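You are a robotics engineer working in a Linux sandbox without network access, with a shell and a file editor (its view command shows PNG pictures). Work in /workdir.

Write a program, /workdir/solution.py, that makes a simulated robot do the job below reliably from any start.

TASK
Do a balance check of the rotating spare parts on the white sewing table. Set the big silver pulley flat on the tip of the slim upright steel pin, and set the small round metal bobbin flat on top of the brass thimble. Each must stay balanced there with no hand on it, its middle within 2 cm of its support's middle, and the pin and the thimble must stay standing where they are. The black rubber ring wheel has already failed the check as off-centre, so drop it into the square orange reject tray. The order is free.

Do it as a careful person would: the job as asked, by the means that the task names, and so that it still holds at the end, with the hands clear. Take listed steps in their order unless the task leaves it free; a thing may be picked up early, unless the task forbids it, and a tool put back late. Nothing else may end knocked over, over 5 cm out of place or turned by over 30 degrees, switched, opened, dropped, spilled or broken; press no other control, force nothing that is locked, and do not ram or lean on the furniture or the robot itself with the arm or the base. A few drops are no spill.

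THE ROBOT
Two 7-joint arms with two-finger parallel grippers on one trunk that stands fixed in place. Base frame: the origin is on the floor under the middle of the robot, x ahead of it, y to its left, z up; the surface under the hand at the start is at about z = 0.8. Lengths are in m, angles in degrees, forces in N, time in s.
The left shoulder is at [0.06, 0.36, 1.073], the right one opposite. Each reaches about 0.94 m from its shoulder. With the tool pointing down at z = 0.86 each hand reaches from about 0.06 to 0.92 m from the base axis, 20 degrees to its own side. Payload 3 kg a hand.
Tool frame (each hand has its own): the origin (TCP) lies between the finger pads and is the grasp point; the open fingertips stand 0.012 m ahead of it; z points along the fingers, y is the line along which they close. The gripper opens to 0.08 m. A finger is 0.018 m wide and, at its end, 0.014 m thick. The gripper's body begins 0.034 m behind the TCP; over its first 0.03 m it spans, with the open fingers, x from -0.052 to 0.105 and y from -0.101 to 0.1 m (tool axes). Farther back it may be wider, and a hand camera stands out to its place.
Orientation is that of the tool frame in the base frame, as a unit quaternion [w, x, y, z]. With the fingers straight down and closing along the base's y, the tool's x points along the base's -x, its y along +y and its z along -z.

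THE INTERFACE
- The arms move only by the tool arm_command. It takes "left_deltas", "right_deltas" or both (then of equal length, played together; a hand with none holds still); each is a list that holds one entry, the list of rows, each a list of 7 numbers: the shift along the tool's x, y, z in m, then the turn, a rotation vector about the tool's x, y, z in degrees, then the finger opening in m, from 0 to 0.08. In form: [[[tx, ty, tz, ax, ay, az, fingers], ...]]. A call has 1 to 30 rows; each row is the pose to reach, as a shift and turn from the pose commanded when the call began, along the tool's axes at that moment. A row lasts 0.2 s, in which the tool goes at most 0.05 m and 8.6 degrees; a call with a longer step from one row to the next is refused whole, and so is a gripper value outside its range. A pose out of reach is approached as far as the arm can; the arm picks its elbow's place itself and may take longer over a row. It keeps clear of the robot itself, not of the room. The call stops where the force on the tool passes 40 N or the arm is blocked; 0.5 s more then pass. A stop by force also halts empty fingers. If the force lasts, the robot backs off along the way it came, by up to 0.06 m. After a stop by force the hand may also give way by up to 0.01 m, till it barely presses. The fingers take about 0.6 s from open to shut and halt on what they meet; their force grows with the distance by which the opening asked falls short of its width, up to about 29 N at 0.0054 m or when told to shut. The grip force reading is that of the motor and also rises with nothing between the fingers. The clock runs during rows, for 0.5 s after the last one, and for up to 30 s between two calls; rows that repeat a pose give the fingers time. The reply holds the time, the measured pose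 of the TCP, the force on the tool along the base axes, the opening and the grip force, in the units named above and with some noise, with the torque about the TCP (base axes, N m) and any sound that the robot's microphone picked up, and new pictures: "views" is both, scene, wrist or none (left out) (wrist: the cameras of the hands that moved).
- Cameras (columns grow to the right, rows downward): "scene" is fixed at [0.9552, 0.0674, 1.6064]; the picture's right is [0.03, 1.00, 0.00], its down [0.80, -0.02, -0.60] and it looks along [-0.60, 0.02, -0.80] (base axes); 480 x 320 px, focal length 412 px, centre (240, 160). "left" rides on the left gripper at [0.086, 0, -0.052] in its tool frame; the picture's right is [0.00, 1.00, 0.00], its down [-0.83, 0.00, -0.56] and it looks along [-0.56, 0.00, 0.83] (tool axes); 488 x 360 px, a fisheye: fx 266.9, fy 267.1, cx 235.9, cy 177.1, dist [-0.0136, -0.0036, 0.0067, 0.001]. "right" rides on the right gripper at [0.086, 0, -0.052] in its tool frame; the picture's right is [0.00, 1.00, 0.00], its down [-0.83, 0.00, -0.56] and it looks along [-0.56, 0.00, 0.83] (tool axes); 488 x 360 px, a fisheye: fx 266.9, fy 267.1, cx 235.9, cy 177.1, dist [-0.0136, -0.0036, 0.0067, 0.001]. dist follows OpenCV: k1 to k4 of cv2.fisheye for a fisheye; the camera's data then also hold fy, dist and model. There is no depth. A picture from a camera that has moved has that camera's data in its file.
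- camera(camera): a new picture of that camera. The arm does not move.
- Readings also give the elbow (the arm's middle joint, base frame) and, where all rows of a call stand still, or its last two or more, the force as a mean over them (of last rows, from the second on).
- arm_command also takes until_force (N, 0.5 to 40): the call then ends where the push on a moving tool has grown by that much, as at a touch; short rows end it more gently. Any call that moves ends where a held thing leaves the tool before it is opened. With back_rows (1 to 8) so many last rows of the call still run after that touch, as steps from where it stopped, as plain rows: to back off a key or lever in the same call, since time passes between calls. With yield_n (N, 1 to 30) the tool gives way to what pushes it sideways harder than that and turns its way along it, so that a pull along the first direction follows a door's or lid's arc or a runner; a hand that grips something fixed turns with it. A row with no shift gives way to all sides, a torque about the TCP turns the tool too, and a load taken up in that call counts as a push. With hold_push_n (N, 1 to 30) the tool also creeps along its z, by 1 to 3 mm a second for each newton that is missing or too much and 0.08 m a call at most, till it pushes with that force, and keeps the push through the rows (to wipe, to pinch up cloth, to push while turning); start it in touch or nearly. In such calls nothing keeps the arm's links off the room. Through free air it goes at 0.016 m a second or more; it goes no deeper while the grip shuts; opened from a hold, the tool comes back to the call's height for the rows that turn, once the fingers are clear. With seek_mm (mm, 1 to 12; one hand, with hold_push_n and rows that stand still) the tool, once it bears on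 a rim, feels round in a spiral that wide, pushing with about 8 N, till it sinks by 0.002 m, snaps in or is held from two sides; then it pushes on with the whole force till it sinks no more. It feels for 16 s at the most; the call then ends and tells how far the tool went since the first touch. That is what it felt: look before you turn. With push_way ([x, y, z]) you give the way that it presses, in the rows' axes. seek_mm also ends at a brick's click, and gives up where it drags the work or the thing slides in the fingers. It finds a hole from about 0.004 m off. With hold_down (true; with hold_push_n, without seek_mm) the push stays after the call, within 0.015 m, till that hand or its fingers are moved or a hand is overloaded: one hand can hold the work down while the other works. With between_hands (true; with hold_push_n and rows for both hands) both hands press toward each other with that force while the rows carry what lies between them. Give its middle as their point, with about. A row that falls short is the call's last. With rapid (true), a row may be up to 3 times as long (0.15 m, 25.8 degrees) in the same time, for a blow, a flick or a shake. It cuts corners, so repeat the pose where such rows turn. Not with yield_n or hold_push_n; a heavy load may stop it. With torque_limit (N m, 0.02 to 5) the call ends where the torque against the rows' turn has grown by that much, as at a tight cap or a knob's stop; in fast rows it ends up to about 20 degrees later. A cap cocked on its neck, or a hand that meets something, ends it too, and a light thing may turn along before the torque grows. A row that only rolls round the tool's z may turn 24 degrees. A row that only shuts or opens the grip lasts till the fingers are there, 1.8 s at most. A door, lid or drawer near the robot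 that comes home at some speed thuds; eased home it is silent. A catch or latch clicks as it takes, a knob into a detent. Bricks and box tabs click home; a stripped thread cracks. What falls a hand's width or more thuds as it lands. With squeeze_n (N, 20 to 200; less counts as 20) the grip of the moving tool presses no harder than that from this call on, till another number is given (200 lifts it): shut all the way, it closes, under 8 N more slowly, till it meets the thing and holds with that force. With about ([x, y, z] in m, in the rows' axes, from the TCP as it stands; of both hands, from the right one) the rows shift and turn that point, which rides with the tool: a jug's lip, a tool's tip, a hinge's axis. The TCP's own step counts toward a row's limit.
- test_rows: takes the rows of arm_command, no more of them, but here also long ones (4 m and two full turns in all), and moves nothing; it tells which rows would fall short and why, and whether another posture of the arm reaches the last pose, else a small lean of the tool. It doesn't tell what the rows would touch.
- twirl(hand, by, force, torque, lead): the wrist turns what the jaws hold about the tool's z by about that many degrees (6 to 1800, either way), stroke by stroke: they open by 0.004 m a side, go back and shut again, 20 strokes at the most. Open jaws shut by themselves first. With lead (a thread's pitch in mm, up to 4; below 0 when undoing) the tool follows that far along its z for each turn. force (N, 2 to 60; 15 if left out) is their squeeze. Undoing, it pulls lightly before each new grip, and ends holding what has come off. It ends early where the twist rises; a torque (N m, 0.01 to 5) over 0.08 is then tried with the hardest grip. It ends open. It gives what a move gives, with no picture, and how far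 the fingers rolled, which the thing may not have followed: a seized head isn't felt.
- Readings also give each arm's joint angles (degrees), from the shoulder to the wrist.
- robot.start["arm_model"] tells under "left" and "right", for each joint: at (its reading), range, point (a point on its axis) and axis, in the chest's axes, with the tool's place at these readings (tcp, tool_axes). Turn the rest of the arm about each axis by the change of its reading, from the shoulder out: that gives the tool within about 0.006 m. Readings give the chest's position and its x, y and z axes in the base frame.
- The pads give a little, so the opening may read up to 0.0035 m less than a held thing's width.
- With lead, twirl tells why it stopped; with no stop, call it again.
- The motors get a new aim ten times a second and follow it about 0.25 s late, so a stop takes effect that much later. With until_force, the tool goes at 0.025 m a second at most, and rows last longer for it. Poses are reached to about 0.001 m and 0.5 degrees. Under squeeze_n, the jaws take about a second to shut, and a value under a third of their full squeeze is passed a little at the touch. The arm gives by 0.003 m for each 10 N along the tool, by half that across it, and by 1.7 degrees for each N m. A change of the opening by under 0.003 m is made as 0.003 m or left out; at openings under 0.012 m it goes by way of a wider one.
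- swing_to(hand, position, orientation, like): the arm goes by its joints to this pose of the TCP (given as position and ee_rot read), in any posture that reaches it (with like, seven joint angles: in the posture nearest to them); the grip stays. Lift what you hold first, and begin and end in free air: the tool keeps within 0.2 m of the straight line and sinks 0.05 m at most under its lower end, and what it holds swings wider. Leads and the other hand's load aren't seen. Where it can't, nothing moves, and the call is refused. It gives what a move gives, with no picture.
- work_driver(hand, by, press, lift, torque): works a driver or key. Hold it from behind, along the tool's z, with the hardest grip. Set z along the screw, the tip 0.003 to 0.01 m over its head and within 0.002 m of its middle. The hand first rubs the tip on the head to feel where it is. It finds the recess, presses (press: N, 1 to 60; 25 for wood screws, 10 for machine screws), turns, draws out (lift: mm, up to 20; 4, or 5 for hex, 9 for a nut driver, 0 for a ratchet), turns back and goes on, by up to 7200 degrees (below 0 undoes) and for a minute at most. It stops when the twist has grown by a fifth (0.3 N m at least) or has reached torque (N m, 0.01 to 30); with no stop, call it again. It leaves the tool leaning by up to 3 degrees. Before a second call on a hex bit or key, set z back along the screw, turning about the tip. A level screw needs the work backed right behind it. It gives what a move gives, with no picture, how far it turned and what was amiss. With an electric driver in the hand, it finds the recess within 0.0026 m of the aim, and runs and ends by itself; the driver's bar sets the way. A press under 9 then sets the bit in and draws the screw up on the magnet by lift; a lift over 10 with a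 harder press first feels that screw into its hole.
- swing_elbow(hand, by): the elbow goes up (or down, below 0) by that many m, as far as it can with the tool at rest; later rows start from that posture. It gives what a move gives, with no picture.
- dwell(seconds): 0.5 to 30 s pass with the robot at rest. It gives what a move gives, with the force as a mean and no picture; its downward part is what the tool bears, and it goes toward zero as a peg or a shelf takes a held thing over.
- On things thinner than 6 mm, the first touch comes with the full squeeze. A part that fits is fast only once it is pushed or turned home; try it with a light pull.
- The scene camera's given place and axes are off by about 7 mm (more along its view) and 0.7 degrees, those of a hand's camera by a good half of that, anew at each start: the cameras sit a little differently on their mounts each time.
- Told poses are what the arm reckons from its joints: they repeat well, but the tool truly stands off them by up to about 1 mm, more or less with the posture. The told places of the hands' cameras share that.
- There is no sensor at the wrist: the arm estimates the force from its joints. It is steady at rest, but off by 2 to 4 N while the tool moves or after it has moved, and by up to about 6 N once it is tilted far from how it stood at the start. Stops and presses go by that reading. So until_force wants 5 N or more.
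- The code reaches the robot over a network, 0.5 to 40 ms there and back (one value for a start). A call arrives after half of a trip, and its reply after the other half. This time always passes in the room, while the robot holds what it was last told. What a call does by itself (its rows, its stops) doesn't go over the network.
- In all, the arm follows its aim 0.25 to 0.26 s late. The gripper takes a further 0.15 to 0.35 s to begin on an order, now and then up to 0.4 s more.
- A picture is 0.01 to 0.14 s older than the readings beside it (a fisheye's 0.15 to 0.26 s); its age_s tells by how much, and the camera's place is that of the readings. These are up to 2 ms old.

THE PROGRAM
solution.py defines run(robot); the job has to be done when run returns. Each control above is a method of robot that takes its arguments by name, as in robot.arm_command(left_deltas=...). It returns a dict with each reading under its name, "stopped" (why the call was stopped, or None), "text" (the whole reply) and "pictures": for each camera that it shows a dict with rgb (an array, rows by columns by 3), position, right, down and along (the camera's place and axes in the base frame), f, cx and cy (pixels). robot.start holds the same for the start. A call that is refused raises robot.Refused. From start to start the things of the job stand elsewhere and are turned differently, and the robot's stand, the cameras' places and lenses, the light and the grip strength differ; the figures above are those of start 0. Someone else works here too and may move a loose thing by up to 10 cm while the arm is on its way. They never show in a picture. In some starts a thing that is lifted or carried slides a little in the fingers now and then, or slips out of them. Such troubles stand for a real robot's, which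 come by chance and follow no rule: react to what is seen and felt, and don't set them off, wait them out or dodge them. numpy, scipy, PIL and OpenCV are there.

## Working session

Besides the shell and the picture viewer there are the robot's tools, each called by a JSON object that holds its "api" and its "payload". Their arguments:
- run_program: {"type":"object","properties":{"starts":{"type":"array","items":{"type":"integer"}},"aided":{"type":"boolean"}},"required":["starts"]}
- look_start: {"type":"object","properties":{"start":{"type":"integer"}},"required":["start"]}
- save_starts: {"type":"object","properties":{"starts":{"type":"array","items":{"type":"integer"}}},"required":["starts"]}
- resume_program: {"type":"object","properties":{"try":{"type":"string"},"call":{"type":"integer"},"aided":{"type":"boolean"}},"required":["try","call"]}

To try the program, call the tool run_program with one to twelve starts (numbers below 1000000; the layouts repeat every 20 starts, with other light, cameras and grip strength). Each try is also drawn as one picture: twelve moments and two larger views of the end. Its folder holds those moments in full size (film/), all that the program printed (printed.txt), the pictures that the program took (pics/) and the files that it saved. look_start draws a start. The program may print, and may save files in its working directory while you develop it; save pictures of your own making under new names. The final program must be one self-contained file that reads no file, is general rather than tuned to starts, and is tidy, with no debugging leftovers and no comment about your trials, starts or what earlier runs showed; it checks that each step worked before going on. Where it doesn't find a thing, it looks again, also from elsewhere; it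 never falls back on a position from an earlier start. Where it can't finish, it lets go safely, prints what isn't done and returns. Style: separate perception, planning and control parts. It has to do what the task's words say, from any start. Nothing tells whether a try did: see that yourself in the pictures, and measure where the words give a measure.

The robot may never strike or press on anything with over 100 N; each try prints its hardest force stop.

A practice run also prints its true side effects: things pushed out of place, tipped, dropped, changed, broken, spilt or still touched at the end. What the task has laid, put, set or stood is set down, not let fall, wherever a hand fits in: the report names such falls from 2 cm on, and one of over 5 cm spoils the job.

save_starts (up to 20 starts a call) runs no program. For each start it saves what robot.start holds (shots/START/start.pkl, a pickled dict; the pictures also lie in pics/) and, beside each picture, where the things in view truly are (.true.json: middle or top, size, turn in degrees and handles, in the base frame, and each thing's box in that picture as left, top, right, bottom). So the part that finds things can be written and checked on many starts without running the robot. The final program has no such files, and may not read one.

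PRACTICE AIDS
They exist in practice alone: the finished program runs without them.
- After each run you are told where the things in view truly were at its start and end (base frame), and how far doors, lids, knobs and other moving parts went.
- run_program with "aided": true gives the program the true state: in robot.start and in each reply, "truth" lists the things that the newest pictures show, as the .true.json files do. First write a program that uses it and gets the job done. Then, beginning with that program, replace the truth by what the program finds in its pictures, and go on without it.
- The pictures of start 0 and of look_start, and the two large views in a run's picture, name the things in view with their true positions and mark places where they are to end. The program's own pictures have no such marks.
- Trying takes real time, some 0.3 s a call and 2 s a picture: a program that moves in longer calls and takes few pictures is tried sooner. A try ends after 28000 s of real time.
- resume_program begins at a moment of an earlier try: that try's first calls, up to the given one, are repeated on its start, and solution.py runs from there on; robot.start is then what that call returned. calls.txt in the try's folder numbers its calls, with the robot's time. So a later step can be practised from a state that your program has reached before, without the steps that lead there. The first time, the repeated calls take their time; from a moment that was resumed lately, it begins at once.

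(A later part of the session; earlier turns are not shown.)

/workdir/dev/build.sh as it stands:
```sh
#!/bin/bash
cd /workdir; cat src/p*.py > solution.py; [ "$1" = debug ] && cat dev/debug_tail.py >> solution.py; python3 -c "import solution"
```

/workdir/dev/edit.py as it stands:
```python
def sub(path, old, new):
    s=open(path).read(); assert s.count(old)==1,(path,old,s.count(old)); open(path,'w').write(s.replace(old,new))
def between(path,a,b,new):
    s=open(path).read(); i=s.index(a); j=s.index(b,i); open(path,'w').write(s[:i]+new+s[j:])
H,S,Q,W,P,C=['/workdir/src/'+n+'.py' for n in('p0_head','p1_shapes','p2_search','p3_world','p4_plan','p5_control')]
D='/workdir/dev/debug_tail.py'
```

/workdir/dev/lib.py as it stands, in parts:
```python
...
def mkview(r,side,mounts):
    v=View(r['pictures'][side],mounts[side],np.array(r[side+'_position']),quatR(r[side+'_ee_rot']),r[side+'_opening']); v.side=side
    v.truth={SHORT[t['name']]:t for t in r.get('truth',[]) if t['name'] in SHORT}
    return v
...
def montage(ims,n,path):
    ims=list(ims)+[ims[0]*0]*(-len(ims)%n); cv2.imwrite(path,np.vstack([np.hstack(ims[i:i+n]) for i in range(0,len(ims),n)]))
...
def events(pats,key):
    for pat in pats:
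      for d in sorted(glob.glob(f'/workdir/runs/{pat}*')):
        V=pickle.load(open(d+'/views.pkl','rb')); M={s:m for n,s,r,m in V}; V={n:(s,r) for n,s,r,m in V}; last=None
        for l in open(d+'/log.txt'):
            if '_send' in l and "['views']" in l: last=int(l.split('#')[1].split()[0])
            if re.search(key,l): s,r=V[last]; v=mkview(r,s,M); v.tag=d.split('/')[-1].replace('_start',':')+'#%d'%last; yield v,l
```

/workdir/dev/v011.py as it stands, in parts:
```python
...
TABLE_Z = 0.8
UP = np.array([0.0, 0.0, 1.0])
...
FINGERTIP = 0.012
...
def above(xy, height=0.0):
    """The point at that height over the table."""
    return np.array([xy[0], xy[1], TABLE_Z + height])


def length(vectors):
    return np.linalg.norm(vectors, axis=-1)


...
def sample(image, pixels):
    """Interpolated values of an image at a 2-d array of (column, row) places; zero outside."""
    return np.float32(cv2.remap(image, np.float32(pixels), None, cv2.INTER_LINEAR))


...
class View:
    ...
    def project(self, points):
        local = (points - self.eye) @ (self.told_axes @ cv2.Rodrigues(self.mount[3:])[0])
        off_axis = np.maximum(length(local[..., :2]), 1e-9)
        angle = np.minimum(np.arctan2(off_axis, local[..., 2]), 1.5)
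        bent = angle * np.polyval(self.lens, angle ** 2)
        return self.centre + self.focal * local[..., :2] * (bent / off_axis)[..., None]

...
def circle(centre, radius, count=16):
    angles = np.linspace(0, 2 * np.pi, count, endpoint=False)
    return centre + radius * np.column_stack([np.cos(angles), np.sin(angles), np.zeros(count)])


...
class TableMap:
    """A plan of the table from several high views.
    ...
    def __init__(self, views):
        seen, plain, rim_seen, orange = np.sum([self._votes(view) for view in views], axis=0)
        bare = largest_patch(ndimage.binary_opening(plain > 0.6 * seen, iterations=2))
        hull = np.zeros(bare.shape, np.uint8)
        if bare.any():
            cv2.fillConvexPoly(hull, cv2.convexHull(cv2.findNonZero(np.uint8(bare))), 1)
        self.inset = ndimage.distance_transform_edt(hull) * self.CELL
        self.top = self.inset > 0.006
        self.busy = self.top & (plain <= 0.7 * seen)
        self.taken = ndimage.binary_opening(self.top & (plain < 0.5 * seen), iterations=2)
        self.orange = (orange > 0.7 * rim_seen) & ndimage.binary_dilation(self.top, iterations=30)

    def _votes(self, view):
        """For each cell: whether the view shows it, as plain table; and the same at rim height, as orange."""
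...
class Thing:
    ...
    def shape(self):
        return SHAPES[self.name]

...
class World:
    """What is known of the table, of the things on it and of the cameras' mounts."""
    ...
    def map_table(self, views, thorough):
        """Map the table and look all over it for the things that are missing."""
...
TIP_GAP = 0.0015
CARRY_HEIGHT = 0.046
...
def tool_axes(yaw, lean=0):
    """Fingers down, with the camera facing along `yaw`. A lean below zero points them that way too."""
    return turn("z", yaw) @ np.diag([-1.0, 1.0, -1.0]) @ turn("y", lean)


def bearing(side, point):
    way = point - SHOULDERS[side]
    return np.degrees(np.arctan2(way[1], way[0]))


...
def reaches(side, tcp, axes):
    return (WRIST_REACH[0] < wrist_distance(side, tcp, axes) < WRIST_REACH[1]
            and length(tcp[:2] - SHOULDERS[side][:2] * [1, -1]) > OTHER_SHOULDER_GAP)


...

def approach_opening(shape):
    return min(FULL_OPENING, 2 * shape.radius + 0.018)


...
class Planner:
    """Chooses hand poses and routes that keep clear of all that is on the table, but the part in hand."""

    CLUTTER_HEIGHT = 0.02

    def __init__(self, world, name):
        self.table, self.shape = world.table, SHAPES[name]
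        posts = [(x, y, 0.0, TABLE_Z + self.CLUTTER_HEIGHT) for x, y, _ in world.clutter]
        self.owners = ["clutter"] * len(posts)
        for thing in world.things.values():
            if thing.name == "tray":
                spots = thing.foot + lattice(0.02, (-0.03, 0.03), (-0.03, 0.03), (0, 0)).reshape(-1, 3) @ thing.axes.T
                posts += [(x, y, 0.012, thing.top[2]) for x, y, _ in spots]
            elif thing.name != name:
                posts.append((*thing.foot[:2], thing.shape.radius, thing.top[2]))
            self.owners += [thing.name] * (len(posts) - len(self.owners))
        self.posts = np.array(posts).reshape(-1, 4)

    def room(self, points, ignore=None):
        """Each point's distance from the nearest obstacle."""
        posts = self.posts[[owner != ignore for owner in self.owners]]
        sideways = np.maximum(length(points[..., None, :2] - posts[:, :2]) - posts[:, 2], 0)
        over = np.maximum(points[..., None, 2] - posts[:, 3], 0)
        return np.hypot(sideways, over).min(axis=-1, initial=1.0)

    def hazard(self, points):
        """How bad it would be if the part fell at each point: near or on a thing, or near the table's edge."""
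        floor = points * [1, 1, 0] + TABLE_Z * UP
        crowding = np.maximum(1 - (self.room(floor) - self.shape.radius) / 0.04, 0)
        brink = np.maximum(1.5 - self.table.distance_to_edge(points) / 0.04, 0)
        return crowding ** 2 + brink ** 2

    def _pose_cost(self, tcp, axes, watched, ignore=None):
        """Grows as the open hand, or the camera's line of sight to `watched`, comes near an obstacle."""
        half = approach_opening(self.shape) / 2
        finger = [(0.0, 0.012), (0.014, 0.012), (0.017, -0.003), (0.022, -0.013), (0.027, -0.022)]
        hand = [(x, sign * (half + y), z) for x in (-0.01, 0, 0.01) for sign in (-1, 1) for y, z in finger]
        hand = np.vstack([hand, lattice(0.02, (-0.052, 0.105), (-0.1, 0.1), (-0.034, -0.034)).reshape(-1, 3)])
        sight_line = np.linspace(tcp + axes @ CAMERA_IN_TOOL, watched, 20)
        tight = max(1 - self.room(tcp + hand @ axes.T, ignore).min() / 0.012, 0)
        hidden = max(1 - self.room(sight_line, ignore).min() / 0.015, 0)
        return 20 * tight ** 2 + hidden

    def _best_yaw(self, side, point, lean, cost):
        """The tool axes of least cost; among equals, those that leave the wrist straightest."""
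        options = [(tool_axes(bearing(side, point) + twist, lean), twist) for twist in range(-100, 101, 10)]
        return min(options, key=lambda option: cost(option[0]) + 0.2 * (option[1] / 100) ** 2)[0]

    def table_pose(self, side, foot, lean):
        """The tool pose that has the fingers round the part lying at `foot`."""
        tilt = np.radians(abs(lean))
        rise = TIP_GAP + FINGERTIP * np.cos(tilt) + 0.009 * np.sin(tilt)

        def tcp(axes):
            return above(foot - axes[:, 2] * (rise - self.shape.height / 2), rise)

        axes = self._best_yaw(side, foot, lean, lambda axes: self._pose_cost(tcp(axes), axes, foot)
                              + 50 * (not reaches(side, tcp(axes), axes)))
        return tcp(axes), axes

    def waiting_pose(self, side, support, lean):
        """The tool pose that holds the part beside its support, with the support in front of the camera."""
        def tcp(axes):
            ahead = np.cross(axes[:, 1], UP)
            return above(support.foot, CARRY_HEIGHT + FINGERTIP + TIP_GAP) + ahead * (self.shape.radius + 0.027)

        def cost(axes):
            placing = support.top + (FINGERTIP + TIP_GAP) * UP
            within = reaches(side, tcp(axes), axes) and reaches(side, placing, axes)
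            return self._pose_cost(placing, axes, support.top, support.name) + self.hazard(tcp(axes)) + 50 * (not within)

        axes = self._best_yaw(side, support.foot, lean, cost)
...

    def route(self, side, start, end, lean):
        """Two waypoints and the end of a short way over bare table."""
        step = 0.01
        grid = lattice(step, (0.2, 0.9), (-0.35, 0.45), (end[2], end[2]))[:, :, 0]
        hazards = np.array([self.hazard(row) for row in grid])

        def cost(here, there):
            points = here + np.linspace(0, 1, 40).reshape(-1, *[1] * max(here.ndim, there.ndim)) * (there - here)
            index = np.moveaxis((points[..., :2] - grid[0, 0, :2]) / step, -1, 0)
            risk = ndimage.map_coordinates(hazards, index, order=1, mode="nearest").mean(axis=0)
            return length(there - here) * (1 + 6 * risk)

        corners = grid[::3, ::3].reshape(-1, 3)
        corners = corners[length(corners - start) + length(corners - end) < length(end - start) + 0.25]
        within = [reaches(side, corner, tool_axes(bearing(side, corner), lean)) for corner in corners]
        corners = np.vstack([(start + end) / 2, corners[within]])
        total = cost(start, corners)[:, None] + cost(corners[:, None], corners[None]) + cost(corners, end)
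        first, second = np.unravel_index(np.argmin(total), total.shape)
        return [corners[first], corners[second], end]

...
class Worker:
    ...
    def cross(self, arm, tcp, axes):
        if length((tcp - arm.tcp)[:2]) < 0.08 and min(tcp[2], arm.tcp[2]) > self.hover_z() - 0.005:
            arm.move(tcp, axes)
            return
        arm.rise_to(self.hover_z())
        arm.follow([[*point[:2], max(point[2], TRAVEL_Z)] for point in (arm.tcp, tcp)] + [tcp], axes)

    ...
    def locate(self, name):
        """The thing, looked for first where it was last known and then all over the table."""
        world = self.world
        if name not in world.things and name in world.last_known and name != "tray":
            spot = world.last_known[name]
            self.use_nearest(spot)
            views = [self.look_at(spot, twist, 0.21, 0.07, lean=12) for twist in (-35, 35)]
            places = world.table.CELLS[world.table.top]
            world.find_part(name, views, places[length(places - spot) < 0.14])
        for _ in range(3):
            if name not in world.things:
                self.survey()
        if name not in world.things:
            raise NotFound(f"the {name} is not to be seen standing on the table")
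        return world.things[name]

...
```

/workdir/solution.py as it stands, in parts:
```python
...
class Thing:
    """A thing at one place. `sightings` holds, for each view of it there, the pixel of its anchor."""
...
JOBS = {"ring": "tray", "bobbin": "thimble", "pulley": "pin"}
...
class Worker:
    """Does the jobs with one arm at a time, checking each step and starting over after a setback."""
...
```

{"api": "run_program", "payload": {"starts": [200,201,204,210,214,217], "aided": true}}

```text
start 200: the program ran to its end; ended at 1090 s after 533 calls; force stops 0; side effects: die tipped; die was pushed out of place; small pulley doesn't lie flat; picture: runs/012_start200/film.png
truly, at the start (base frame, m): new small pulley middle [0.466, 0.282, 0.812], turned -153.0 degrees; press die middle [0.63, 0.119, 0.817], turned -2.0 degrees; full bobbin middle [0.515, -0.059, 0.804], turned 86.0 degrees; new thimble middle [0.489, 0.08, 0.81], turned -72.0 degrees; new winder tyre middle [0.405, 0.154, 0.803], turned -27.0 degrees; counting cup middle [0.637, -0.111, 0.817], turned -94.0 degrees; corner lockstitch machine table drawer middle [0.56, -0.119, 0.71], slid to 0.0 (shut 0.0, open 0.172)
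truly, at the end (base frame, m): new small pulley middle [0.604, 0.137, 0.819], turned 178.0 degrees; press die middle [0.582, 0.116, 0.807], turned -170.0 degrees; full bobbin middle [0.484, 0.077, 0.825], turned 157.0 degrees; new thimble middle [0.485, 0.076, 0.811], turned -70.0 degrees; new winder tyre middle [0.405, 0.154, 0.803], turned -27.0 degrees; counting cup middle [0.637, -0.111, 0.817], turned -94.0 degrees
truly, parts that move: corner lockstitch machine table drawer slides from 0 (shut) to 172 (open) mm: 0 at the start, 0 to 0 on the way, 0 at the end; corner lockstitch machine slide plate slides from 0 (shut) to 45 (open) mm: 0 at the start, 0 to 0 on the way, 0 at the end; corner lockstitch machine foot lifter turns from 0 (shut) to 70 (open) degrees: 70 at the start, 70 to 70 on the way, 70 at the end; corner lockstitch machine tension knob turns from 0 (shut) to 180 (open) degrees: 90 at the start, 90 to 90 on the way, 90 at the end; corner lockstitch machine presser foot slides from 0 (shut) to 12 (open) mm: 12 at the start, 12 to 12 on the way, 12 at the end; corner lockstitch machine needle bar slides from 0 (shut) to 24 (open) mm: 0 at the start, 0 to 0 on the way, 0 at the end; corner lockstitch machine feed dog slides from -6 (shut) to 6 (open) mm: 0 at the start, 0 to 0 on the way, 0 at the end
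bobbin: the bobbin is not where it was; trying again
bobbin: TEST drop at 13 mm; trying again
pulley: TEST drop at 25 mm; trying again
pulley: the pin is not where it was; trying again
pulley: the pin is not where it was; trying again
pulley: the pulley is not where it was; trying again
pulley: the pulley is not where it was; trying again
pulley: the pin is not where it was; trying again
pulley: the pin is not where it was; trying again
pulley: the pulley is not where it was; trying again
pulley: the pin is not where it was; trying again
pulley: the pin is not where it was; trying again
pulley: the pulley is not where it was; trying again
pulley: the pin is not where it was; trying again
pulley: the pin is not where it was; trying again
pulley: the pulley is not where it was; trying again
pulley: the pin is not where it was; trying again
pulley: the pin is not where it was; trying again
NOT done: pulley on the pin

start 201: the program ran to its end; ended at 1060 s after 593 calls; force stops 0; side effects: die tipped; die was pushed out of place; small pulley doesn't lie flat; picture: runs/012_start201/film.png
truly, at the start (base frame, m): new small pulley middle [0.513, 0.266, 0.812], turned -62.0 degrees; press die middle [0.619, 0.195, 0.817], turned -28.0 degrees; full bobbin middle [0.354, 0.312, 0.804], turned 33.0 degrees; new thimble middle [0.613, 0.119, 0.81], turned -89.0 degrees; new winder tyre middle [0.525, 0.138, 0.803], turned 142.0 degrees; counting cup middle [0.587, -0.074, 0.817], turned 9.0 degrees; corner lockstitch machine table drawer middle [0.56, -0.119, 0.71], slid to 0.0 (shut 0.0, open 0.172); spoon middle [0.82, 0.218, 0.804], turned -90.0 degrees
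truly, at the end (base frame, m): new small pulley middle [0.582, 0.211, 0.82], turned -41.0 degrees; press die middle [0.597, 0.197, 0.807], turned 101.0 degrees; full bobbin middle [0.613, 0.121, 0.825], turned 6.0 degrees; new thimble middle [0.613, 0.119, 0.811], turned -89.0 degrees; new winder tyre middle [0.525, 0.138, 0.803], turned 142.0 degrees; counting cup middle [0.587, -0.074, 0.817], turned 9.0 degrees
truly, parts that move: corner lockstitch machine table drawer slides from 0 (shut) to 172 (open) mm: 0 at the start, 0 to 0 on the way, 0 at the end; corner lockstitch machine slide plate slides from 0 (shut) to 45 (open) mm: 0 at the start, 0 to 0 on the way, 0 at the end; corner lockstitch machine foot lifter turns from 0 (shut) to 70 (open) degrees: 70 at the start, 70 to 70 on the way, 70 at the end; corner lockstitch machine tension knob turns from 0 (shut) to 180 (open) degrees: 90 at the start, 90 to 90 on the way, 90 at the end; corner lockstitch machine needle bar slides from 0 (shut) to 24 (open) mm: 0 at the start, 0 to 0 on the way, 0 at the end; corner lockstitch machine presser foot slides from 0 (shut) to 12 (open) mm: 12 at the start, 12 to 12 on the way, 12 at the end; corner lockstitch machine feed dog slides from -6 (shut) to 6 (open) mm: 0 at the start, 0 to 0 on the way, 0 at the end
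bobbin: TEST drop at 4 mm; trying again
pulley: stopped in row 4 (left hand): the held thing left the tool; trying again
pulley: stopped in row 10 (left hand): the held thing left the tool; trying again
pulley: TEST drop at 32 mm; trying again
pulley: the pin is not where it was; trying again
pulley: the pin is not where it was; trying again
pulley: the pin is not where it was; trying again
pulley: the pin is not where it was; trying again
pulley: the pin is not where it was; trying again
pulley: the pin is not where it was; trying again
pulley: the pin is not where it was; trying again
pulley: the pin is not where it was; trying again
pulley: the pin is not where it was; trying again
pulley: the pin is not where it was; trying again
pulley: the pin is not where it was; trying again
pulley: the pin is not where it was; trying again
pulley: the pin is not where it was; trying again
NOT done: pulley on the pin

start 204: the program ran to its end; ended at 346 s after 195 calls; force stops 0; side effects: die tipped; die was pushed out of place; picture: runs/012_start204/film.png
truly, at the start (base frame, m): new small pulley middle [0.404, 0.148, 0.812], turned 41.0 degrees; press die middle [0.364, 0.031, 0.817], turned -102.0 degrees; full bobbin middle [0.43, 0.257, 0.804], turned -121.0 degrees; new thimble middle [0.544, 0.21, 0.81], turned 144.0 degrees; new winder tyre middle [0.442, -0.106, 0.803], turned 104.0 degrees; counting cup middle [0.329, -0.151, 0.817], turned 79.0 degrees; corner lockstitch machine table drawer middle [0.51, -0.119, 0.71], slid to 0.0 (shut 0.0, open 0.172); spoon middle [0.77, 0.158, 0.804], turned -90.0 degrees
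truly, at the end (base frame, m): new small pulley middle [0.364, 0.04, 0.812], turned -10.0 degrees; press die middle [0.182, 0.015, 0.053], turned -144.0 degrees; full bobbin middle [0.539, 0.212, 0.825], turned -52.0 degrees; new thimble middle [0.539, 0.211, 0.811], turned 144.0 degrees; new winder tyre middle [0.442, -0.106, 0.803], turned 104.0 degrees; counting cup middle [0.329, -0.151, 0.817], turned 79.0 degrees
truly, parts that move: corner lockstitch machine table drawer slides from 0 (shut) to 172 (open) mm: 0 at the start, 0 to 0 on the way, 0 at the end; corner lockstitch machine slide plate slides from 0 (shut) to 45 (open) mm: 0 at the start, 0 to 0 on the way, 0 at the end; corner lockstitch machine foot lifter turns from 0 (shut) to 70 (open) degrees: 70 at the start, 70 to 70 on the way, 70 at the end; corner lockstitch machine tension knob turns from 0 (shut) to 180 (open) degrees: 90 at the start, 90 to 90 on the way, 90 at the end; corner lockstitch machine presser foot slides from 0 (shut) to 12 (open) mm: 12 at the start, 12 to 12 on the way, 12 at the end; corner lockstitch machine needle bar slides from 0 (shut) to 24 (open) mm: 0 at the start, 0 to 0 on the way, 0 at the end
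bobbin: TEST drop at 13 mm; trying again
pulley: TEST drop at 8 mm; trying again
pulley: the pulley is not to be seen standing on the table
pulley: the pulley is not to be seen standing on the table
NOT done: pulley on the pin

start 210: the program ran to its end; ended at 365 s after 199 calls; force stops 0; side effects: die tipped; die was pushed out of place; small pulley doesn't lie flat; picture: runs/012_start210/film.png
truly, at the start (base frame, m): new small pulley middle [0.453, 0.193, 0.812], turned -18.0 degrees; press die middle [0.68, 0.261, 0.817], turned -26.0 degrees; full bobbin middle [0.309, 0.158, 0.804], turned -39.0 degrees; new thimble middle [0.68, 0.102, 0.81], turned -99.0 degrees; new winder tyre middle [0.489, 0.053, 0.803], turned 72.0 degrees; counting cup middle [0.553, -0.211, 0.817], turned -45.0 degrees; corner lockstitch machine tension knob middle [0.956, -0.138, 0.95], turned to 90.0 degrees (shut 0.0, open 180.0); corner lockstitch machine foot lifter middle [0.929, -0.025, 0.913], turned to 70.0 degrees (shut 0.0, open 70.0); corner lockstitch machine table drawer middle [0.51, -0.169, 0.71], slid to 0.0 (shut 0.0, open 0.172); spoon middle [0.77, 0.143, 0.804], turned -90.0 degrees
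truly, at the end (base frame, m): new small pulley middle [0.67, 0.273, 0.819], turned -75.0 degrees; press die middle [0.673, 0.308, 0.807], turned 62.0 degrees; full bobbin middle [0.675, 0.104, 0.825], turned 144.0 degrees; new thimble middle [0.675, 0.104, 0.811], turned -98.0 degrees; new winder tyre middle [0.489, 0.053, 0.803], turned 72.0 degrees; counting cup middle [0.553, -0.211, 0.817], turned -45.0 degrees
truly, parts that move: corner lockstitch machine tension knob turns from 0 (shut) to 180 (open) degrees: 90 at the start, 90 to 90 on the way, 90 at the end; corner lockstitch machine foot lifter turns from 0 (shut) to 70 (open) degrees: 70 at the start, 70 to 70 on the way, 70 at the end; corner lockstitch machine table drawer slides from 0 (shut) to 172 (open) mm: 0 at the start, 0 to 0 on the way, 0 at the end; corner lockstitch machine slide plate slides from 0 (shut) to 45 (open) mm: 0 at the start, 0 to 0 on the way, 0 at the end; corner lockstitch machine presser foot slides from 0 (shut) to 12 (open) mm: 12 at the start, 12 to 12 on the way, 12 at the end; corner lockstitch machine needle bar slides from 0 (shut) to 24 (open) mm: 0 at the start, 0 to 0 on the way, 0 at the end; corner lockstitch machine feed dog slides from -6 (shut) to 6 (open) mm: 0 at the start, 0 to 0 on the way, 0 at the end
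bobbin: TEST drop at 14 mm; trying again
pulley: the pulley is not where it was; trying again
pulley: TEST drop at 10 mm; trying again
pulley: the pulley is not to be seen standing on the table
pulley: the pulley is not to be seen standing on the table
NOT done: pulley on the pin

start 214: the program ran to its end; ended at 466 s after 258 calls; force stops 0; side effects: die tipped; die was pushed out of place; picture: runs/012_start214/film.png
truly, at the start (base frame, m): new small pulley middle [0.51, 0.162, 0.812], turned -147.0 degrees; press die middle [0.489, 0.014, 0.817], turned 36.0 degrees; full bobbin middle [0.414, 0.113, 0.804], turned -175.0 degrees; new thimble middle [0.356, -0.098, 0.81], turned -159.0 degrees; new winder tyre middle [0.42, -0.208, 0.803], turned 142.0 degrees; counting cup middle [0.621, -0.055, 0.817], turned 166.0 degrees; spoon middle [0.73, 0.066, 0.804], turned -90.0 degrees; corner lockstitch machine table drawer middle [0.51, -0.169, 0.71], slid to 0.0 (shut 0.0, open 0.172)
truly, at the end (base frame, m): new small pulley middle [0.473, 0.026, 0.812], turned -177.0 degrees; press die middle [0.365, -0.077, 0.807], turned -144.0 degrees; full bobbin middle [0.351, -0.095, 0.825], turned -158.0 degrees; new thimble middle [0.351, -0.096, 0.81], turned -160.0 degrees; new winder tyre middle [0.42, -0.208, 0.803], turned 142.0 degrees; counting cup middle [0.621, -0.055, 0.817], turned 166.0 degrees
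truly, parts that move: corner lockstitch machine table drawer slides from 0 (shut) to 172 (open) mm: 0 at the start, 0 to 0 on the way, 0 at the end; corner lockstitch machine slide plate slides from 0 (shut) to 45 (open) mm: 0 at the start, 0 to 0 on the way, 0 at the end; corner lockstitch machine tension knob turns from 0 (shut) to 180 (open) degrees: 90 at the start, 90 to 90 on the way, 90 at the end; corner lockstitch machine presser foot slides from 0 (shut) to 12 (open) mm: 12 at the start, 12 to 12 on the way, 12 at the end; corner lockstitch machine foot lifter turns from 0 (shut) to 70 (open) degrees: 70 at the start, 70 to 70 on the way, 70 at the end; corner lockstitch machine needle bar slides from 0 (shut) to 24 (open) mm: 0 at the start, 0 to 0 on the way, 0 at the end
bobbin: stopped in row 14 (left hand): the held thing left the tool; trying again
bobbin: TEST drop at 11 mm; trying again
pulley: the pulley is not where it was; trying again
pulley: stopped in row 4 (left hand): the held thing left the tool; trying again
pulley: stopped in row 5 (left hand): the held thing left the tool; trying again
pulley: TEST drop at 23 mm; trying again
pulley: the pulley is not to be seen standing on the table
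pulley: the pulley is not to be seen standing on the table
NOT done: pulley on the pin

start 217: the program ran to its end; ended at 337 s after 175 calls; force stops 0; side effects: none; picture: runs/012_start217/film.png
truly, at the start (base frame, m): new small pulley middle [0.518, 0.338, 0.812], turned 108.0 degrees; press die middle [0.458, -0.013, 0.817], turned -43.0 degrees; full bobbin middle [0.373, 0.038, 0.804], turned -68.0 degrees; new thimble middle [0.72, 0.139, 0.81], turned -154.0 degrees; new winder tyre middle [0.394, 0.173, 0.803], turned 40.0 degrees; counting cup middle [0.63, 0.111, 0.817], turned -131.0 degrees; corner lockstitch machine table drawer middle [0.51, -0.069, 0.71], slid to 0.0 (shut 0.0, open 0.172); spoon middle [0.77, 0.207, 0.804], turned -90.0 degrees
truly, at the end (base frame, m): new small pulley middle [0.454, -0.012, 0.846], turned 102.0 degrees; press die middle [0.456, -0.011, 0.817], turned -44.0 degrees; full bobbin middle [0.718, 0.135, 0.825], turned -41.0 degrees; new thimble middle [0.718, 0.135, 0.811], turned -155.0 degrees; new winder tyre middle [0.394, 0.173, 0.803], turned 40.0 degrees; counting cup middle [0.63, 0.111, 0.817], turned -131.0 degrees
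truly, parts that move: corner lockstitch machine table drawer slides from 0 (shut) to 172 (open) mm: 0 at the start, 0 to 0 on the way, 0 at the end; corner lockstitch machine tension knob turns from 0 (shut) to 180 (open) degrees: 90 at the start, 90 to 90 on the way, 90 at the end; corner lockstitch machine slide plate slides from 0 (shut) to 45 (open) mm: 0 at the start, 0 to 0 on the way, 0 at the end; corner lockstitch machine foot lifter turns from 0 (shut) to 70 (open) degrees: 70 at the start, 70 to 70 on the way, 70 at the end; corner lockstitch machine presser foot slides from 0 (shut) to 12 (open) mm: 12 at the start, 12 to 12 on the way, 12 at the end; corner lockstitch machine needle bar slides from 0 (shut) to 24 (open) mm: 0 at the start, 0 to 0 on the way, 0 at the end; corner lockstitch machine feed dog slides from -6 (shut) to 6 (open) mm: 0 at the start, 0 to 0 on the way, 0 at the end
bobbin: TEST drop at 12 mm; trying again
bobbin: the fingers did not get down to the bobbin; trying again
bobbin: the fingers did not get down to the bobbin; trying again
bobbin: the fingers did not get down to the bobbin; trying again
pulley: TEST drop at 35 mm; trying again
```

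```bash
cd /workdir && grep -v "n1 \[\|SWING" runs/012_start217/log.txt | sed 's/  */ /g; s/ j\[[^]]*\]//; s/ res .*//; s/stopped in.*/STOP/' | grep -B3 "did not get" | cut -c1-130 | grep -v "^--" | head -12; cd dev; cat > t9.py <<'E'
from lib import *
ims=[np.uint8(v.rgb[110:330,90:390,::-1]) for v,l in events(['012_start217'],'did not get')]
montage([cv2.resize(i,None,fx=1.4,fy=1.4) for i in ims],3,'a.png')
E
python3 t9.py
```

```text
90.6 _send #46 left n4 [] [749.1 195.3 865. ] o0.0384 F[-0.5, -0.3, 1.0] 
91.3 sight bobbin True score 0.79 at [749. 196. 800.]
95.4 _send #48 left n17 ['until_force'] [749.1 196.3 817.9] o0.0384 F[-1.1, 0.3, 0.0] STOP
95.4 PRINT bobbin: the fingers did not get down to the bobbin; trying again
117.4 _send #58 left n9 [] [748.4 196.2 865.3] o0.0384 F[-0.1, 0.1, -0.3] 
118.1 sight bobbin True score 0.82 at [749.1 196.1 800. ]
121.5 _send #60 left n17 ['until_force'] [749.7 195.7 819.3] o0.0384 F[-1.1, -0.2, -1.5] STOP
121.5 PRINT bobbin: the fingers did not get down to the bobbin; trying again
141.3 _send #70 left n4 [] [749.1 195.5 866.3] o0.0384 F[-0.4, 0.5, -0.2] 
142.1 sight bobbin True score 0.77 at [749.2 196. 800. ]
145.5 _send #72 left n17 ['until_force'] [749.7 195.8 817.8] o0.0384 F[-0.9, -0.9, 0.7] STOP
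145.5 PRINT bobbin: the fingers did not get down to the bobbin; trying again
```

View /workdir/dev/a.png

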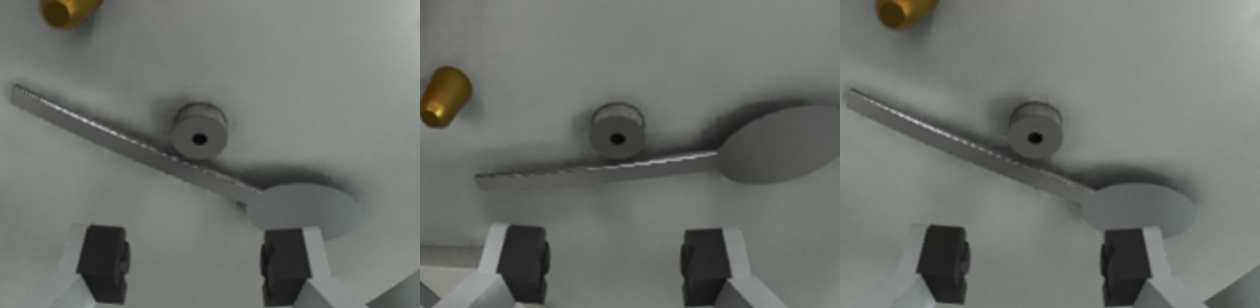

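```bash
cd /workdir/dev; cat > t10.py <<'E'
from lib import *
ims=[]
for d in sys.argv[1:]:
    V=pickle.load(open(f'/workdir/runs/{d}/views.pkl','rb'))[:6]; M={'left':np.zeros(6),'right':np.zeros(6)}
    vs=[mkview(r,s,M) for n,s,r,m in V]; T=TableMap(vs)
    seen,plain,_,_=np.sum([T._votes(v) for v in vs],axis=0)
    best=np.argmin([length(T.CELLS-v.eye)+9*(sample(v.clear,v.project(T.CELLS))<.99) for v in vs],axis=0)
    im=np.uint8(np.choose(best[...,None],[sample(v.rgb,v.project(T.CELLS)) for v in vs]))[:,:,::-1].copy()
    o=im.copy(); o[T.top&(plain<.5*seen)]=(0,255,255); o[T.taken]=(0,0,255); o[~T.top]//=3
    ims.append(cv2.addWeighted(im,.5,o,.5,0)[20:,50:340])
montage(ims,5,'a.png')
E
python3 t10.py 012_start217 011_start100 011_start102 011_start1005 011_start1013 011_start1016 010_start51 010_start54 010_start58 011_start115
```

```text
(no output)
```

View /workdir/dev/a.png

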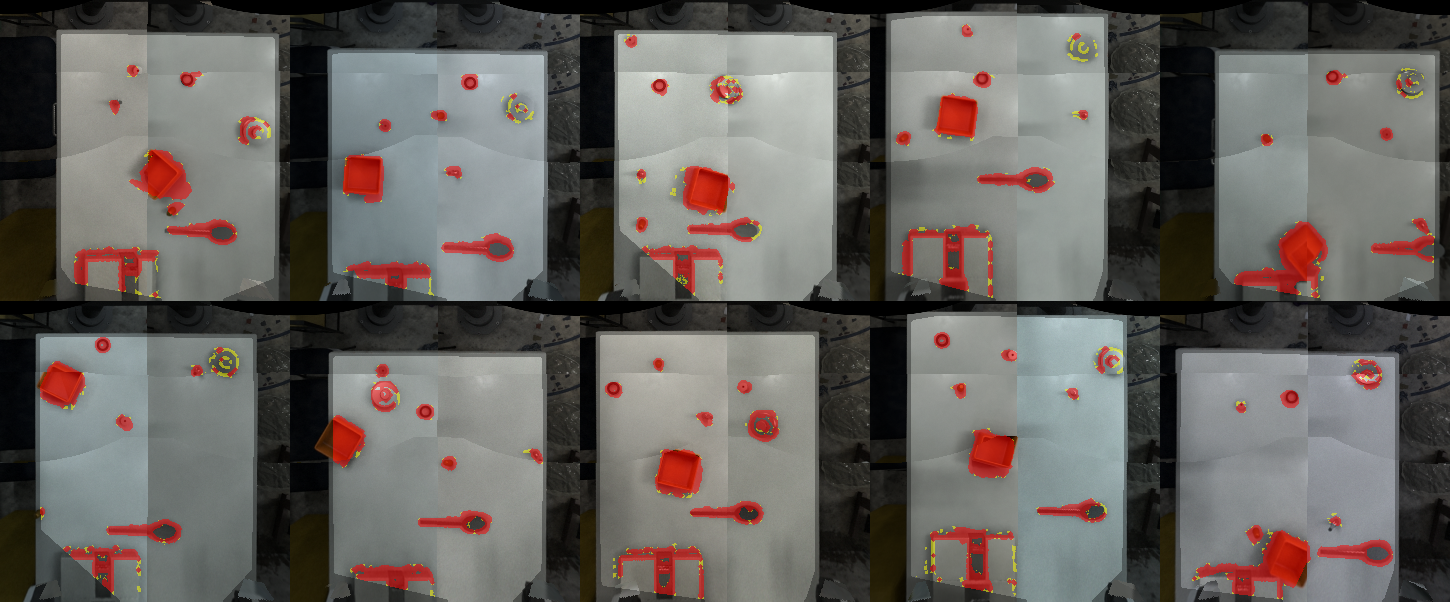

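```bash
cd /workdir/dev; python3 - <<'E'
from edit import *
sub(P,'''        tight = max(1 - self.room(tcp + hand @ axes.T, ignore).min() / 0.012, 0)
''','''        tight = np.maximum(1 - self.room(tcp + hand @ axes.T, ignore) / 0.012, 0) ** 2
''')
sub(P,'return 20 * tight ** 2 + hidden','return 10 * tight.max() + 2 * tight.sum() + hidden')
sub(P,'''                              + 50 * (not reaches(side, tcp(axes), axes)))''','''                              + self.OUT_OF_REACH * (not reaches(side, tcp(axes), axes)))''')
sub(P,'''            return self._pose_cost(placing, axes, support.top, support.name) + self.hazard(tcp(axes)) + 50 * (not within)''',
'''            return (self._pose_cost(placing, axes, support.top, support.name) + self.hazard(tcp(axes))
                    + self.OUT_OF_REACH * (not within))''')
sub(P,'''    CLUTTER_HEIGHT = 0.02
''','''    CLUTTER_HEIGHT = 0.02
    OUT_OF_REACH = 1000
''')
sub(P,'posts = [(x, y, 0.0, TABLE_Z','posts = [(x, y, 0.001, TABLE_Z')
sub(Q,'''        self.taken = ndimage.binary_opening(self.top & (plain < 0.5 * seen), iterations=2)
''','''        self.taken = ndimage.binary_erosion(ndimage.binary_fill_holes(self.top & (plain < 0.5 * seen)))
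''')
E
cat > t11.py <<'E'
from lib import *
V=pickle.load(open('/workdir/runs/012_start217/views.pkl','rb'))[:6]; w=World()
vs=[mkview(r,s,w.mounts) for n,s,r,m in V]; w.map_table(vs,False); print(len(w.clutter))
v=[v for v,l in events(['012_start217'],'did not get')][0]; im=np.uint8(v.rgb[:,:,::-1]).copy()
tcp,axes=Planner(w,'bobbin').table_pose('left',above((.749,.196)),0)
for s in(-1,1):
    q=np.array([(x,s*(.0195+y),.012) for x,y in((-.009,0),(.009,0),(.009,.014),(-.009,.014))]); cv2.polylines(im,[np.int32(v.project(tcp+q@axes.T))],True,(0,255,0))
for p in v.project(w.clutter): cv2.circle(im,tuple(np.int32(p)),1,(0,0,255),-1)
ims=[im]
for d in ('011_start102','011_start1005','010_start58','011_start115'):
    V=pickle.load(open(f'/workdir/runs/{d}/views.pkl','rb'))[:6]; w=World(); w.map_table([mkview(r,s,w.mounts) for n,s,r,m in V],False)
    o=np.uint8(np.dstack([w.table.top*150]*3))
    for p in w.clutter: cv2.circle(o,tuple(np.int32((p[1::-1]-[-.42,.15])/.0025)),1,(0,0,255),-1)
    ims.append(cv2.resize(o[20:,50:340],(260,360)))
cv2.imwrite('a.png',np.hstack(ims))
E
python3 t11.py
```

```text
598
```

View /workdir/dev/a.png

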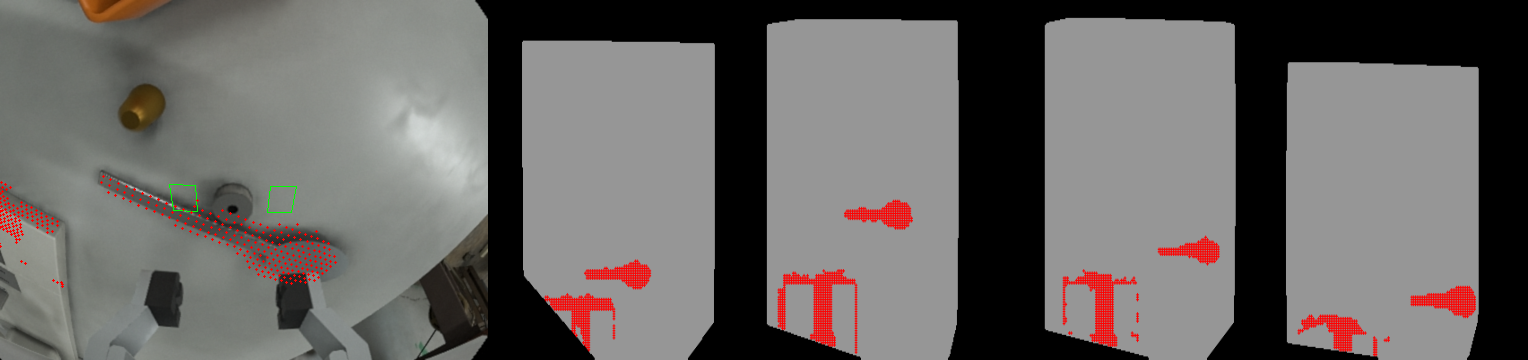

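```bash
cd /workdir/dev; cat > t12.py <<'E'
from lib import *
V=pickle.load(open('/workdir/runs/012_start217/views.pkl','rb'))[:6]; w=World()
vs=[mkview(r,s,w.mounts) for n,s,r,m in V]; w.map_table(vs,False)
P=Planner(w,'bobbin'); f=above((.749,.196)); t=f+.0135*UP
for tw in range(-10,41,5):
    a=tool_axes(bearing('left',f)+tw)
    r=[P.room(t+np.array([(x,s*(.0195+y),.012) for x in(-.01,.01) for y in(0,.014)])@a.T).min()*1000 for s in(-1,1)]
    print(tw,round(P._pose_cost(t,a,f),1),np.round(r,1),end=' | ')
E
python3 t12.py
```

```text
-10 24.6 [10.2  0. ] | -5 23.6 [8.5 0. ] | 0 19.7 [6.8 1. ] | 5 21.3 [5.2 1.1] | 10 19.9 [3.6 0. ] | 15 17.3 [2.2 0.7] | 20 19.1 [1.5 0. ] | 25 16.0 [1.5 2.1] | 30 19.0 [0.  5.1] | 35 17.9 [0.6 8.1] | 40 17.2 [ 1.1 10. ] | 
```

```bash
cd /workdir/dev; python3 - <<'E'
from edit import *
between(P,'    def _best_yaw','    def route(','''    def table_pose(self, side, foot, lean):
        """The tool pose that has the fingers round the part lying at `foot`; a little off its middle if cramped."""
        tilt = np.radians(abs(lean))
        rise = TIP_GAP + FINGERTIP * np.cos(tilt) + 0.009 * np.sin(tilt)
        options = []
        for (axes, cost), shift in product(yaw_choices(side, foot, lean), (0.0, -0.003, 0.003)):
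            tcp = above(foot + axes @ [shift, 0, self.shape.height / 2 - rise], rise)
            cost += 1000 * abs(shift) + self._pose_cost(tcp, axes, foot)
            options.append(((not reaches(side, tcp, axes), cost), tcp, axes))
        return min(options, key=lambda option: option[0])[1:]

    def waiting_pose(self, side, support, lean):
        """The tool pose that holds the part beside its support, with the support in front of the camera."""
        placing = support.top + (FINGERTIP + TIP_GAP) * UP
        over = above(support.foot, CARRY_HEIGHT + FINGERTIP + TIP_GAP)
        options = []
        for axes, cost in yaw_choices(side, support.foot, lean):
            tcp = over + np.cross(axes[:, 1], UP) * (self.shape.radius + 0.027)
            cost += self._pose_cost(placing, axes, support.top, support.name) + self.hazard(tcp)
            options.append(((not (reaches(side, tcp, axes) and reaches(side, placing, axes)), cost), tcp, axes))
        return min(options, key=lambda option: option[0])[1:]

''')
sub(P,'    OUT_OF_REACH = 1000\n','')
sub(P,'def approach_opening','''def yaw_choices(side, point, lean):
    """Tool axes for working at a point, each with a small cost for how far the wrist is turned."""
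    return [(tool_axes(bearing(side, point) + twist, lean), 0.2 * (twist / 100) ** 2) for twist in range(-100, 101, 10)]


def approach_opening''')
sub(H,'field\n','field\nfrom itertools import product\n')
sub(C,'''f"the {name} is not to be seen standing on the table"''','''f"the {name} was not found upright and free on the table"''')
E
sed -i 's/^for d in (.*/for d in ():/' t11.py; cat >> t11.py <<'E'
print(tcp,np.degrees(np.arctan2(-axes[1,0],-axes[0,0]))); cv2.imwrite('a.png',im[130:300,80:380])
E
python3 t11.py
```

```text
598
[0.74601995 0.1956546  0.8135    ] 6.611249762726856
```

View /workdir/dev/a.png

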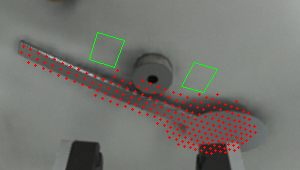

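```bash
cd /workdir && cat > dev/inject2.py <<'E'

_run2 = run
def run(robot):
    G = globals(); lp = np.array(robot.start['left_position'])
    mode = int(np.argmin(length(np.array([[.47, .28, 1.14], [.58, .27, 1.11], [.56, .32, 1.08]]) - lp)))
    print('TEST mode', mode)
    prod, ch = product, choose_arm
    if mode != 1: G['product'] = lambda a, b: prod(a, [0.003 if mode else -0.003])
    seen = set()
    def choose(part, target, shunned):
        if mode == 0:
            s, lean, d = ch(part, target, 'right'); return s, (15 if part.name == 'pulley' else lean), d
        s, lean, d = ch(part, target, shunned)
        if mode == 1 and part.name not in seen: seen.add(part.name); d = False
        return s, lean, d
    G['choose_arm'] = choose
    pick = Worker.pick
    def p(self, name, lean):
        pick(self, name, lean)
        if mode == 2 and name not in seen:
            seen.add(name); t = self.world.things[JOBS[name]]
            self.world.things[t.name] = Thing(t.name, t.foot + [-0.04, 0.03, 0], t.axes)
    Worker.pick = p
    _run2(robot)
E
dev/build.sh debug; cat dev/inject2.py >> solution.py
```

```text
(no output)
```

{"api": "run_program", "payload": {"starts": [205,211,220], "aided": true}}

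```text
start 205: the program ran to its end; ended at 186 s after 99 calls; force stops 0; side effects: none; picture: runs/013_start205/film.png
truly, at the start (base frame, m): new small pulley middle [0.315, 0.24, 0.812], turned -125.0 degrees; press die middle [0.483, 0.239, 0.817], turned -137.0 degrees; full bobbin middle [0.272, -0.05, 0.804], turned 15.0 degrees; new thimble middle [0.541, -0.204, 0.81], turned -54.0 degrees; new winder tyre middle [0.396, -0.013, 0.803], turned 120.0 degrees; counting cup middle [0.485, -0.077, 0.817], turned -98.0 degrees; corner lockstitch machine tension knob middle [0.906, -0.138, 0.95], turned to 90.0 degrees (shut 0.0, open 180.0); corner lockstitch machine foot lifter middle [0.879, -0.025, 0.913], turned to 70.0 degrees (shut 0.0, open 70.0); corner lockstitch machine slide plate middle [0.83, -0.085, 0.817], slid to 0.0 (shut 0.0, open 0.045); spoon middle [0.646, 0.066, 0.804], turned -90.0 degrees; corner lockstitch machine presser foot middle [0.9, -0.07, 0.857], slid to 0.012 (shut 0.0, open 0.012); corner lockstitch machine table drawer middle [0.46, -0.169, 0.71], slid to 0.0 (shut 0.0, open 0.172)
truly, at the end (base frame, m): new small pulley middle [0.482, 0.239, 0.846], turned -116.0 degrees; full bobbin middle [0.54, -0.204, 0.825], turned 86.0 degrees; new thimble middle [0.541, -0.204, 0.811], turned -54.0 degrees; new winder tyre middle [0.484, -0.074, 0.807], turned 123.0 degrees; counting cup middle [0.485, -0.077, 0.817], turned -98.0 degrees
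truly, parts that move: corner lockstitch machine tension knob turns from 0 (shut) to 180 (open) degrees: 90 at the start, 90 to 90 on the way, 90 at the end; corner lockstitch machine foot lifter turns from 0 (shut) to 70 (open) degrees: 70 at the start, 70 to 70 on the way, 70 at the end; corner lockstitch machine slide plate slides from 0 (shut) to 45 (open) mm: 0 at the start, 0 to 0 on the way, 0 at the end; corner lockstitch machine presser foot slides from 0 (shut) to 12 (open) mm: 12 at the start, 12 to 12 on the way, 12 at the end; corner lockstitch machine table drawer slides from 0 (shut) to 172 (open) mm: 0 at the start, 0 to 0 on the way, 0 at the end; corner lockstitch machine needle bar slides from 0 (shut) to 24 (open) mm: 0 at the start, 0 to 0 on the way, 0 at the end
TEST mode 0

start 211: the program ran to its end; ended at 187 s after 99 calls; force stops 0; side effects: none; picture: runs/013_start211/film.png
truly, at the start (base frame, m): new small pulley middle [0.432, -0.06, 0.812], turned -2.0 degrees; press die middle [0.579, 0.323, 0.817], turned 103.0 degrees; full bobbin middle [0.37, -0.065, 0.804], turned -4.0 degrees; new thimble middle [0.6, 0.104, 0.81], turned -83.0 degrees; new winder tyre middle [0.474, 0.045, 0.803], turned 30.0 degrees; counting cup middle [0.538, -0.165, 0.817], turned 149.0 degrees; spoon middle [0.751, 0.116, 0.804], turned -90.0 degrees; corner lockstitch machine table drawer middle [0.56, -0.119, 0.71], slid to 0.0 (shut 0.0, open 0.172)
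truly, at the end (base frame, m): new small pulley middle [0.58, 0.323, 0.846], turned 98.0 degrees; full bobbin middle [0.599, 0.104, 0.825], turned -6.0 degrees; new thimble middle [0.6, 0.104, 0.811], turned -83.0 degrees; new winder tyre middle [0.534, -0.164, 0.807], turned 20.0 degrees; counting cup middle [0.538, -0.165, 0.817], turned 149.0 degrees
truly, parts that move: corner lockstitch machine table drawer slides from 0 (shut) to 172 (open) mm: 0 at the start, 0 to 0 on the way, 0 at the end; corner lockstitch machine slide plate slides from 0 (shut) to 45 (open) mm: 0 at the start, 0 to 0 on the way, 0 at the end; corner lockstitch machine foot lifter turns from 0 (shut) to 70 (open) degrees: 70 at the start, 70 to 70 on the way, 70 at the end; corner lockstitch machine tension knob turns from 0 (shut) to 180 (open) degrees: 90 at the start, 90 to 90 on the way, 90 at the end; corner lockstitch machine presser foot slides from 0 (shut) to 12 (open) mm: 12 at the start, 12 to 12 on the way, 12 at the end; corner lockstitch machine needle bar slides from 0 (shut) to 24 (open) mm: 0 at the start, 0 to 0 on the way, 0 at the end; corner lockstitch machine feed dog slides from -6 (shut) to 6 (open) mm: 0 at the start, 0 to 0 on the way, 0 at the end
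TEST mode 0
pulley: the pulley is not where it was; trying again

start 220: the program ran to its end; ended at 382 s after 190 calls; force stops 0; side effects: none; picture: runs/013_start220/film.png
truly, at the start (base frame, m): new small pulley middle [0.466, 0.282, 0.812], turned -153.0 degrees; press die middle [0.63, 0.119, 0.817], turned -2.0 degrees; full bobbin middle [0.515, -0.059, 0.804], turned 86.0 degrees; new thimble middle [0.489, 0.08, 0.81], turned -72.0 degrees; new winder tyre middle [0.405, 0.154, 0.803], turned -27.0 degrees; counting cup middle [0.637, -0.111, 0.817], turned -94.0 degrees; corner lockstitch machine table drawer middle [0.56, -0.119, 0.71], slid to 0.0 (shut 0.0, open 0.172); corner lockstitch machine tension knob middle [1.006, -0.088, 0.95], turned to 90.0 degrees (shut 0.0, open 180.0)
truly, at the end (base frame, m): new small pulley middle [0.63, 0.118, 0.846], turned -166.0 degrees; press die middle [0.63, 0.119, 0.817], turned -2.0 degrees; full bobbin middle [0.49, 0.08, 0.825], turned 101.0 degrees; new thimble middle [0.489, 0.08, 0.811], turned -72.0 degrees; new winder tyre middle [0.639, -0.11, 0.807], turned -59.0 degrees; counting cup middle [0.637, -0.111, 0.817], turned -94.0 degrees
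truly, parts that move: corner lockstitch machine table drawer slides from 0 (shut) to 172 (open) mm: 0 at the start, 0 to 0 on the way, 0 at the end; corner lockstitch machine tension knob turns from 0 (shut) to 180 (open) degrees: 90 at the start, 90 to 90 on the way, 90 at the end; corner lockstitch machine slide plate slides from 0 (shut) to 45 (open) mm: 0 at the start, 0 to 0 on the way, 0 at the end; corner lockstitch machine foot lifter turns from 0 (shut) to 70 (open) degrees: 70 at the start, 70 to 70 on the way, 70 at the end; corner lockstitch machine presser foot slides from 0 (shut) to 12 (open) mm: 12 at the start, 12 to 12 on the way, 12 at the end; corner lockstitch machine needle bar slides from 0 (shut) to 24 (open) mm: 0 at the start, 0 to 0 on the way, 0 at the end; corner lockstitch machine feed dog slides from -6 (shut) to 6 (open) mm: 0 at the start, 0 to 0 on the way, 0 at the end
TEST mode 2
ring: the tray is not where it was; trying again
bobbin: the thimble is not where it was; trying again
bobbin: the bobbin is not where it was; trying again
pulley: the pin is not where it was; trying again
```

```bash
cd /workdir && python3 dev/stats.py 013 | grep -v "search\|sight.*True" | cut -c1-200; dev/build.sh debug; sed 's/^    print(.TEST mode., mode)/    mode = 1/' dev/inject2.py >> solution.py
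```

```text
-j3 388 med -10.50 -28.00(013:220@126.2) -28.00(013:220@126.9)
-off bobbin 6 med -0.45 -1.00(013:211@92.7) -0.90(013:211@178.6)
-off pulley 6 med -0.60 -0.90(013:205@158.6) -0.70(013:205@181.0)
fit_held 15 med 0.82 0.66(013:220@339.9) 0.68(013:220@333.3)
fit_resting 9 med 0.81 0.66(013:220@339.9) 0.68(013:220@345.9)
shows_done bobbin True 6 med 0.77 0.68(013:220@243.0) 0.68(013:220@365.5)
shows_done pulley True 6 med 0.77 0.75(013:211@167.7) 0.76(013:211@181.6)
sight bobbin False 1 med 0.02 0.02(013:220@189.7)
sight pin False 1 med 0.02 0.02(013:220@276.7)
sight pulley False 1 med 0.02 0.02(013:211@109.5)
sight thimble False 1 med 0.02 0.02(013:220@148.6)
sight tray False 1 med 0.10 0.10(013:220@48.6)
swings 27 med 0.00 0.00(013:205@101.5) 0.00(013:205@108.6)
```

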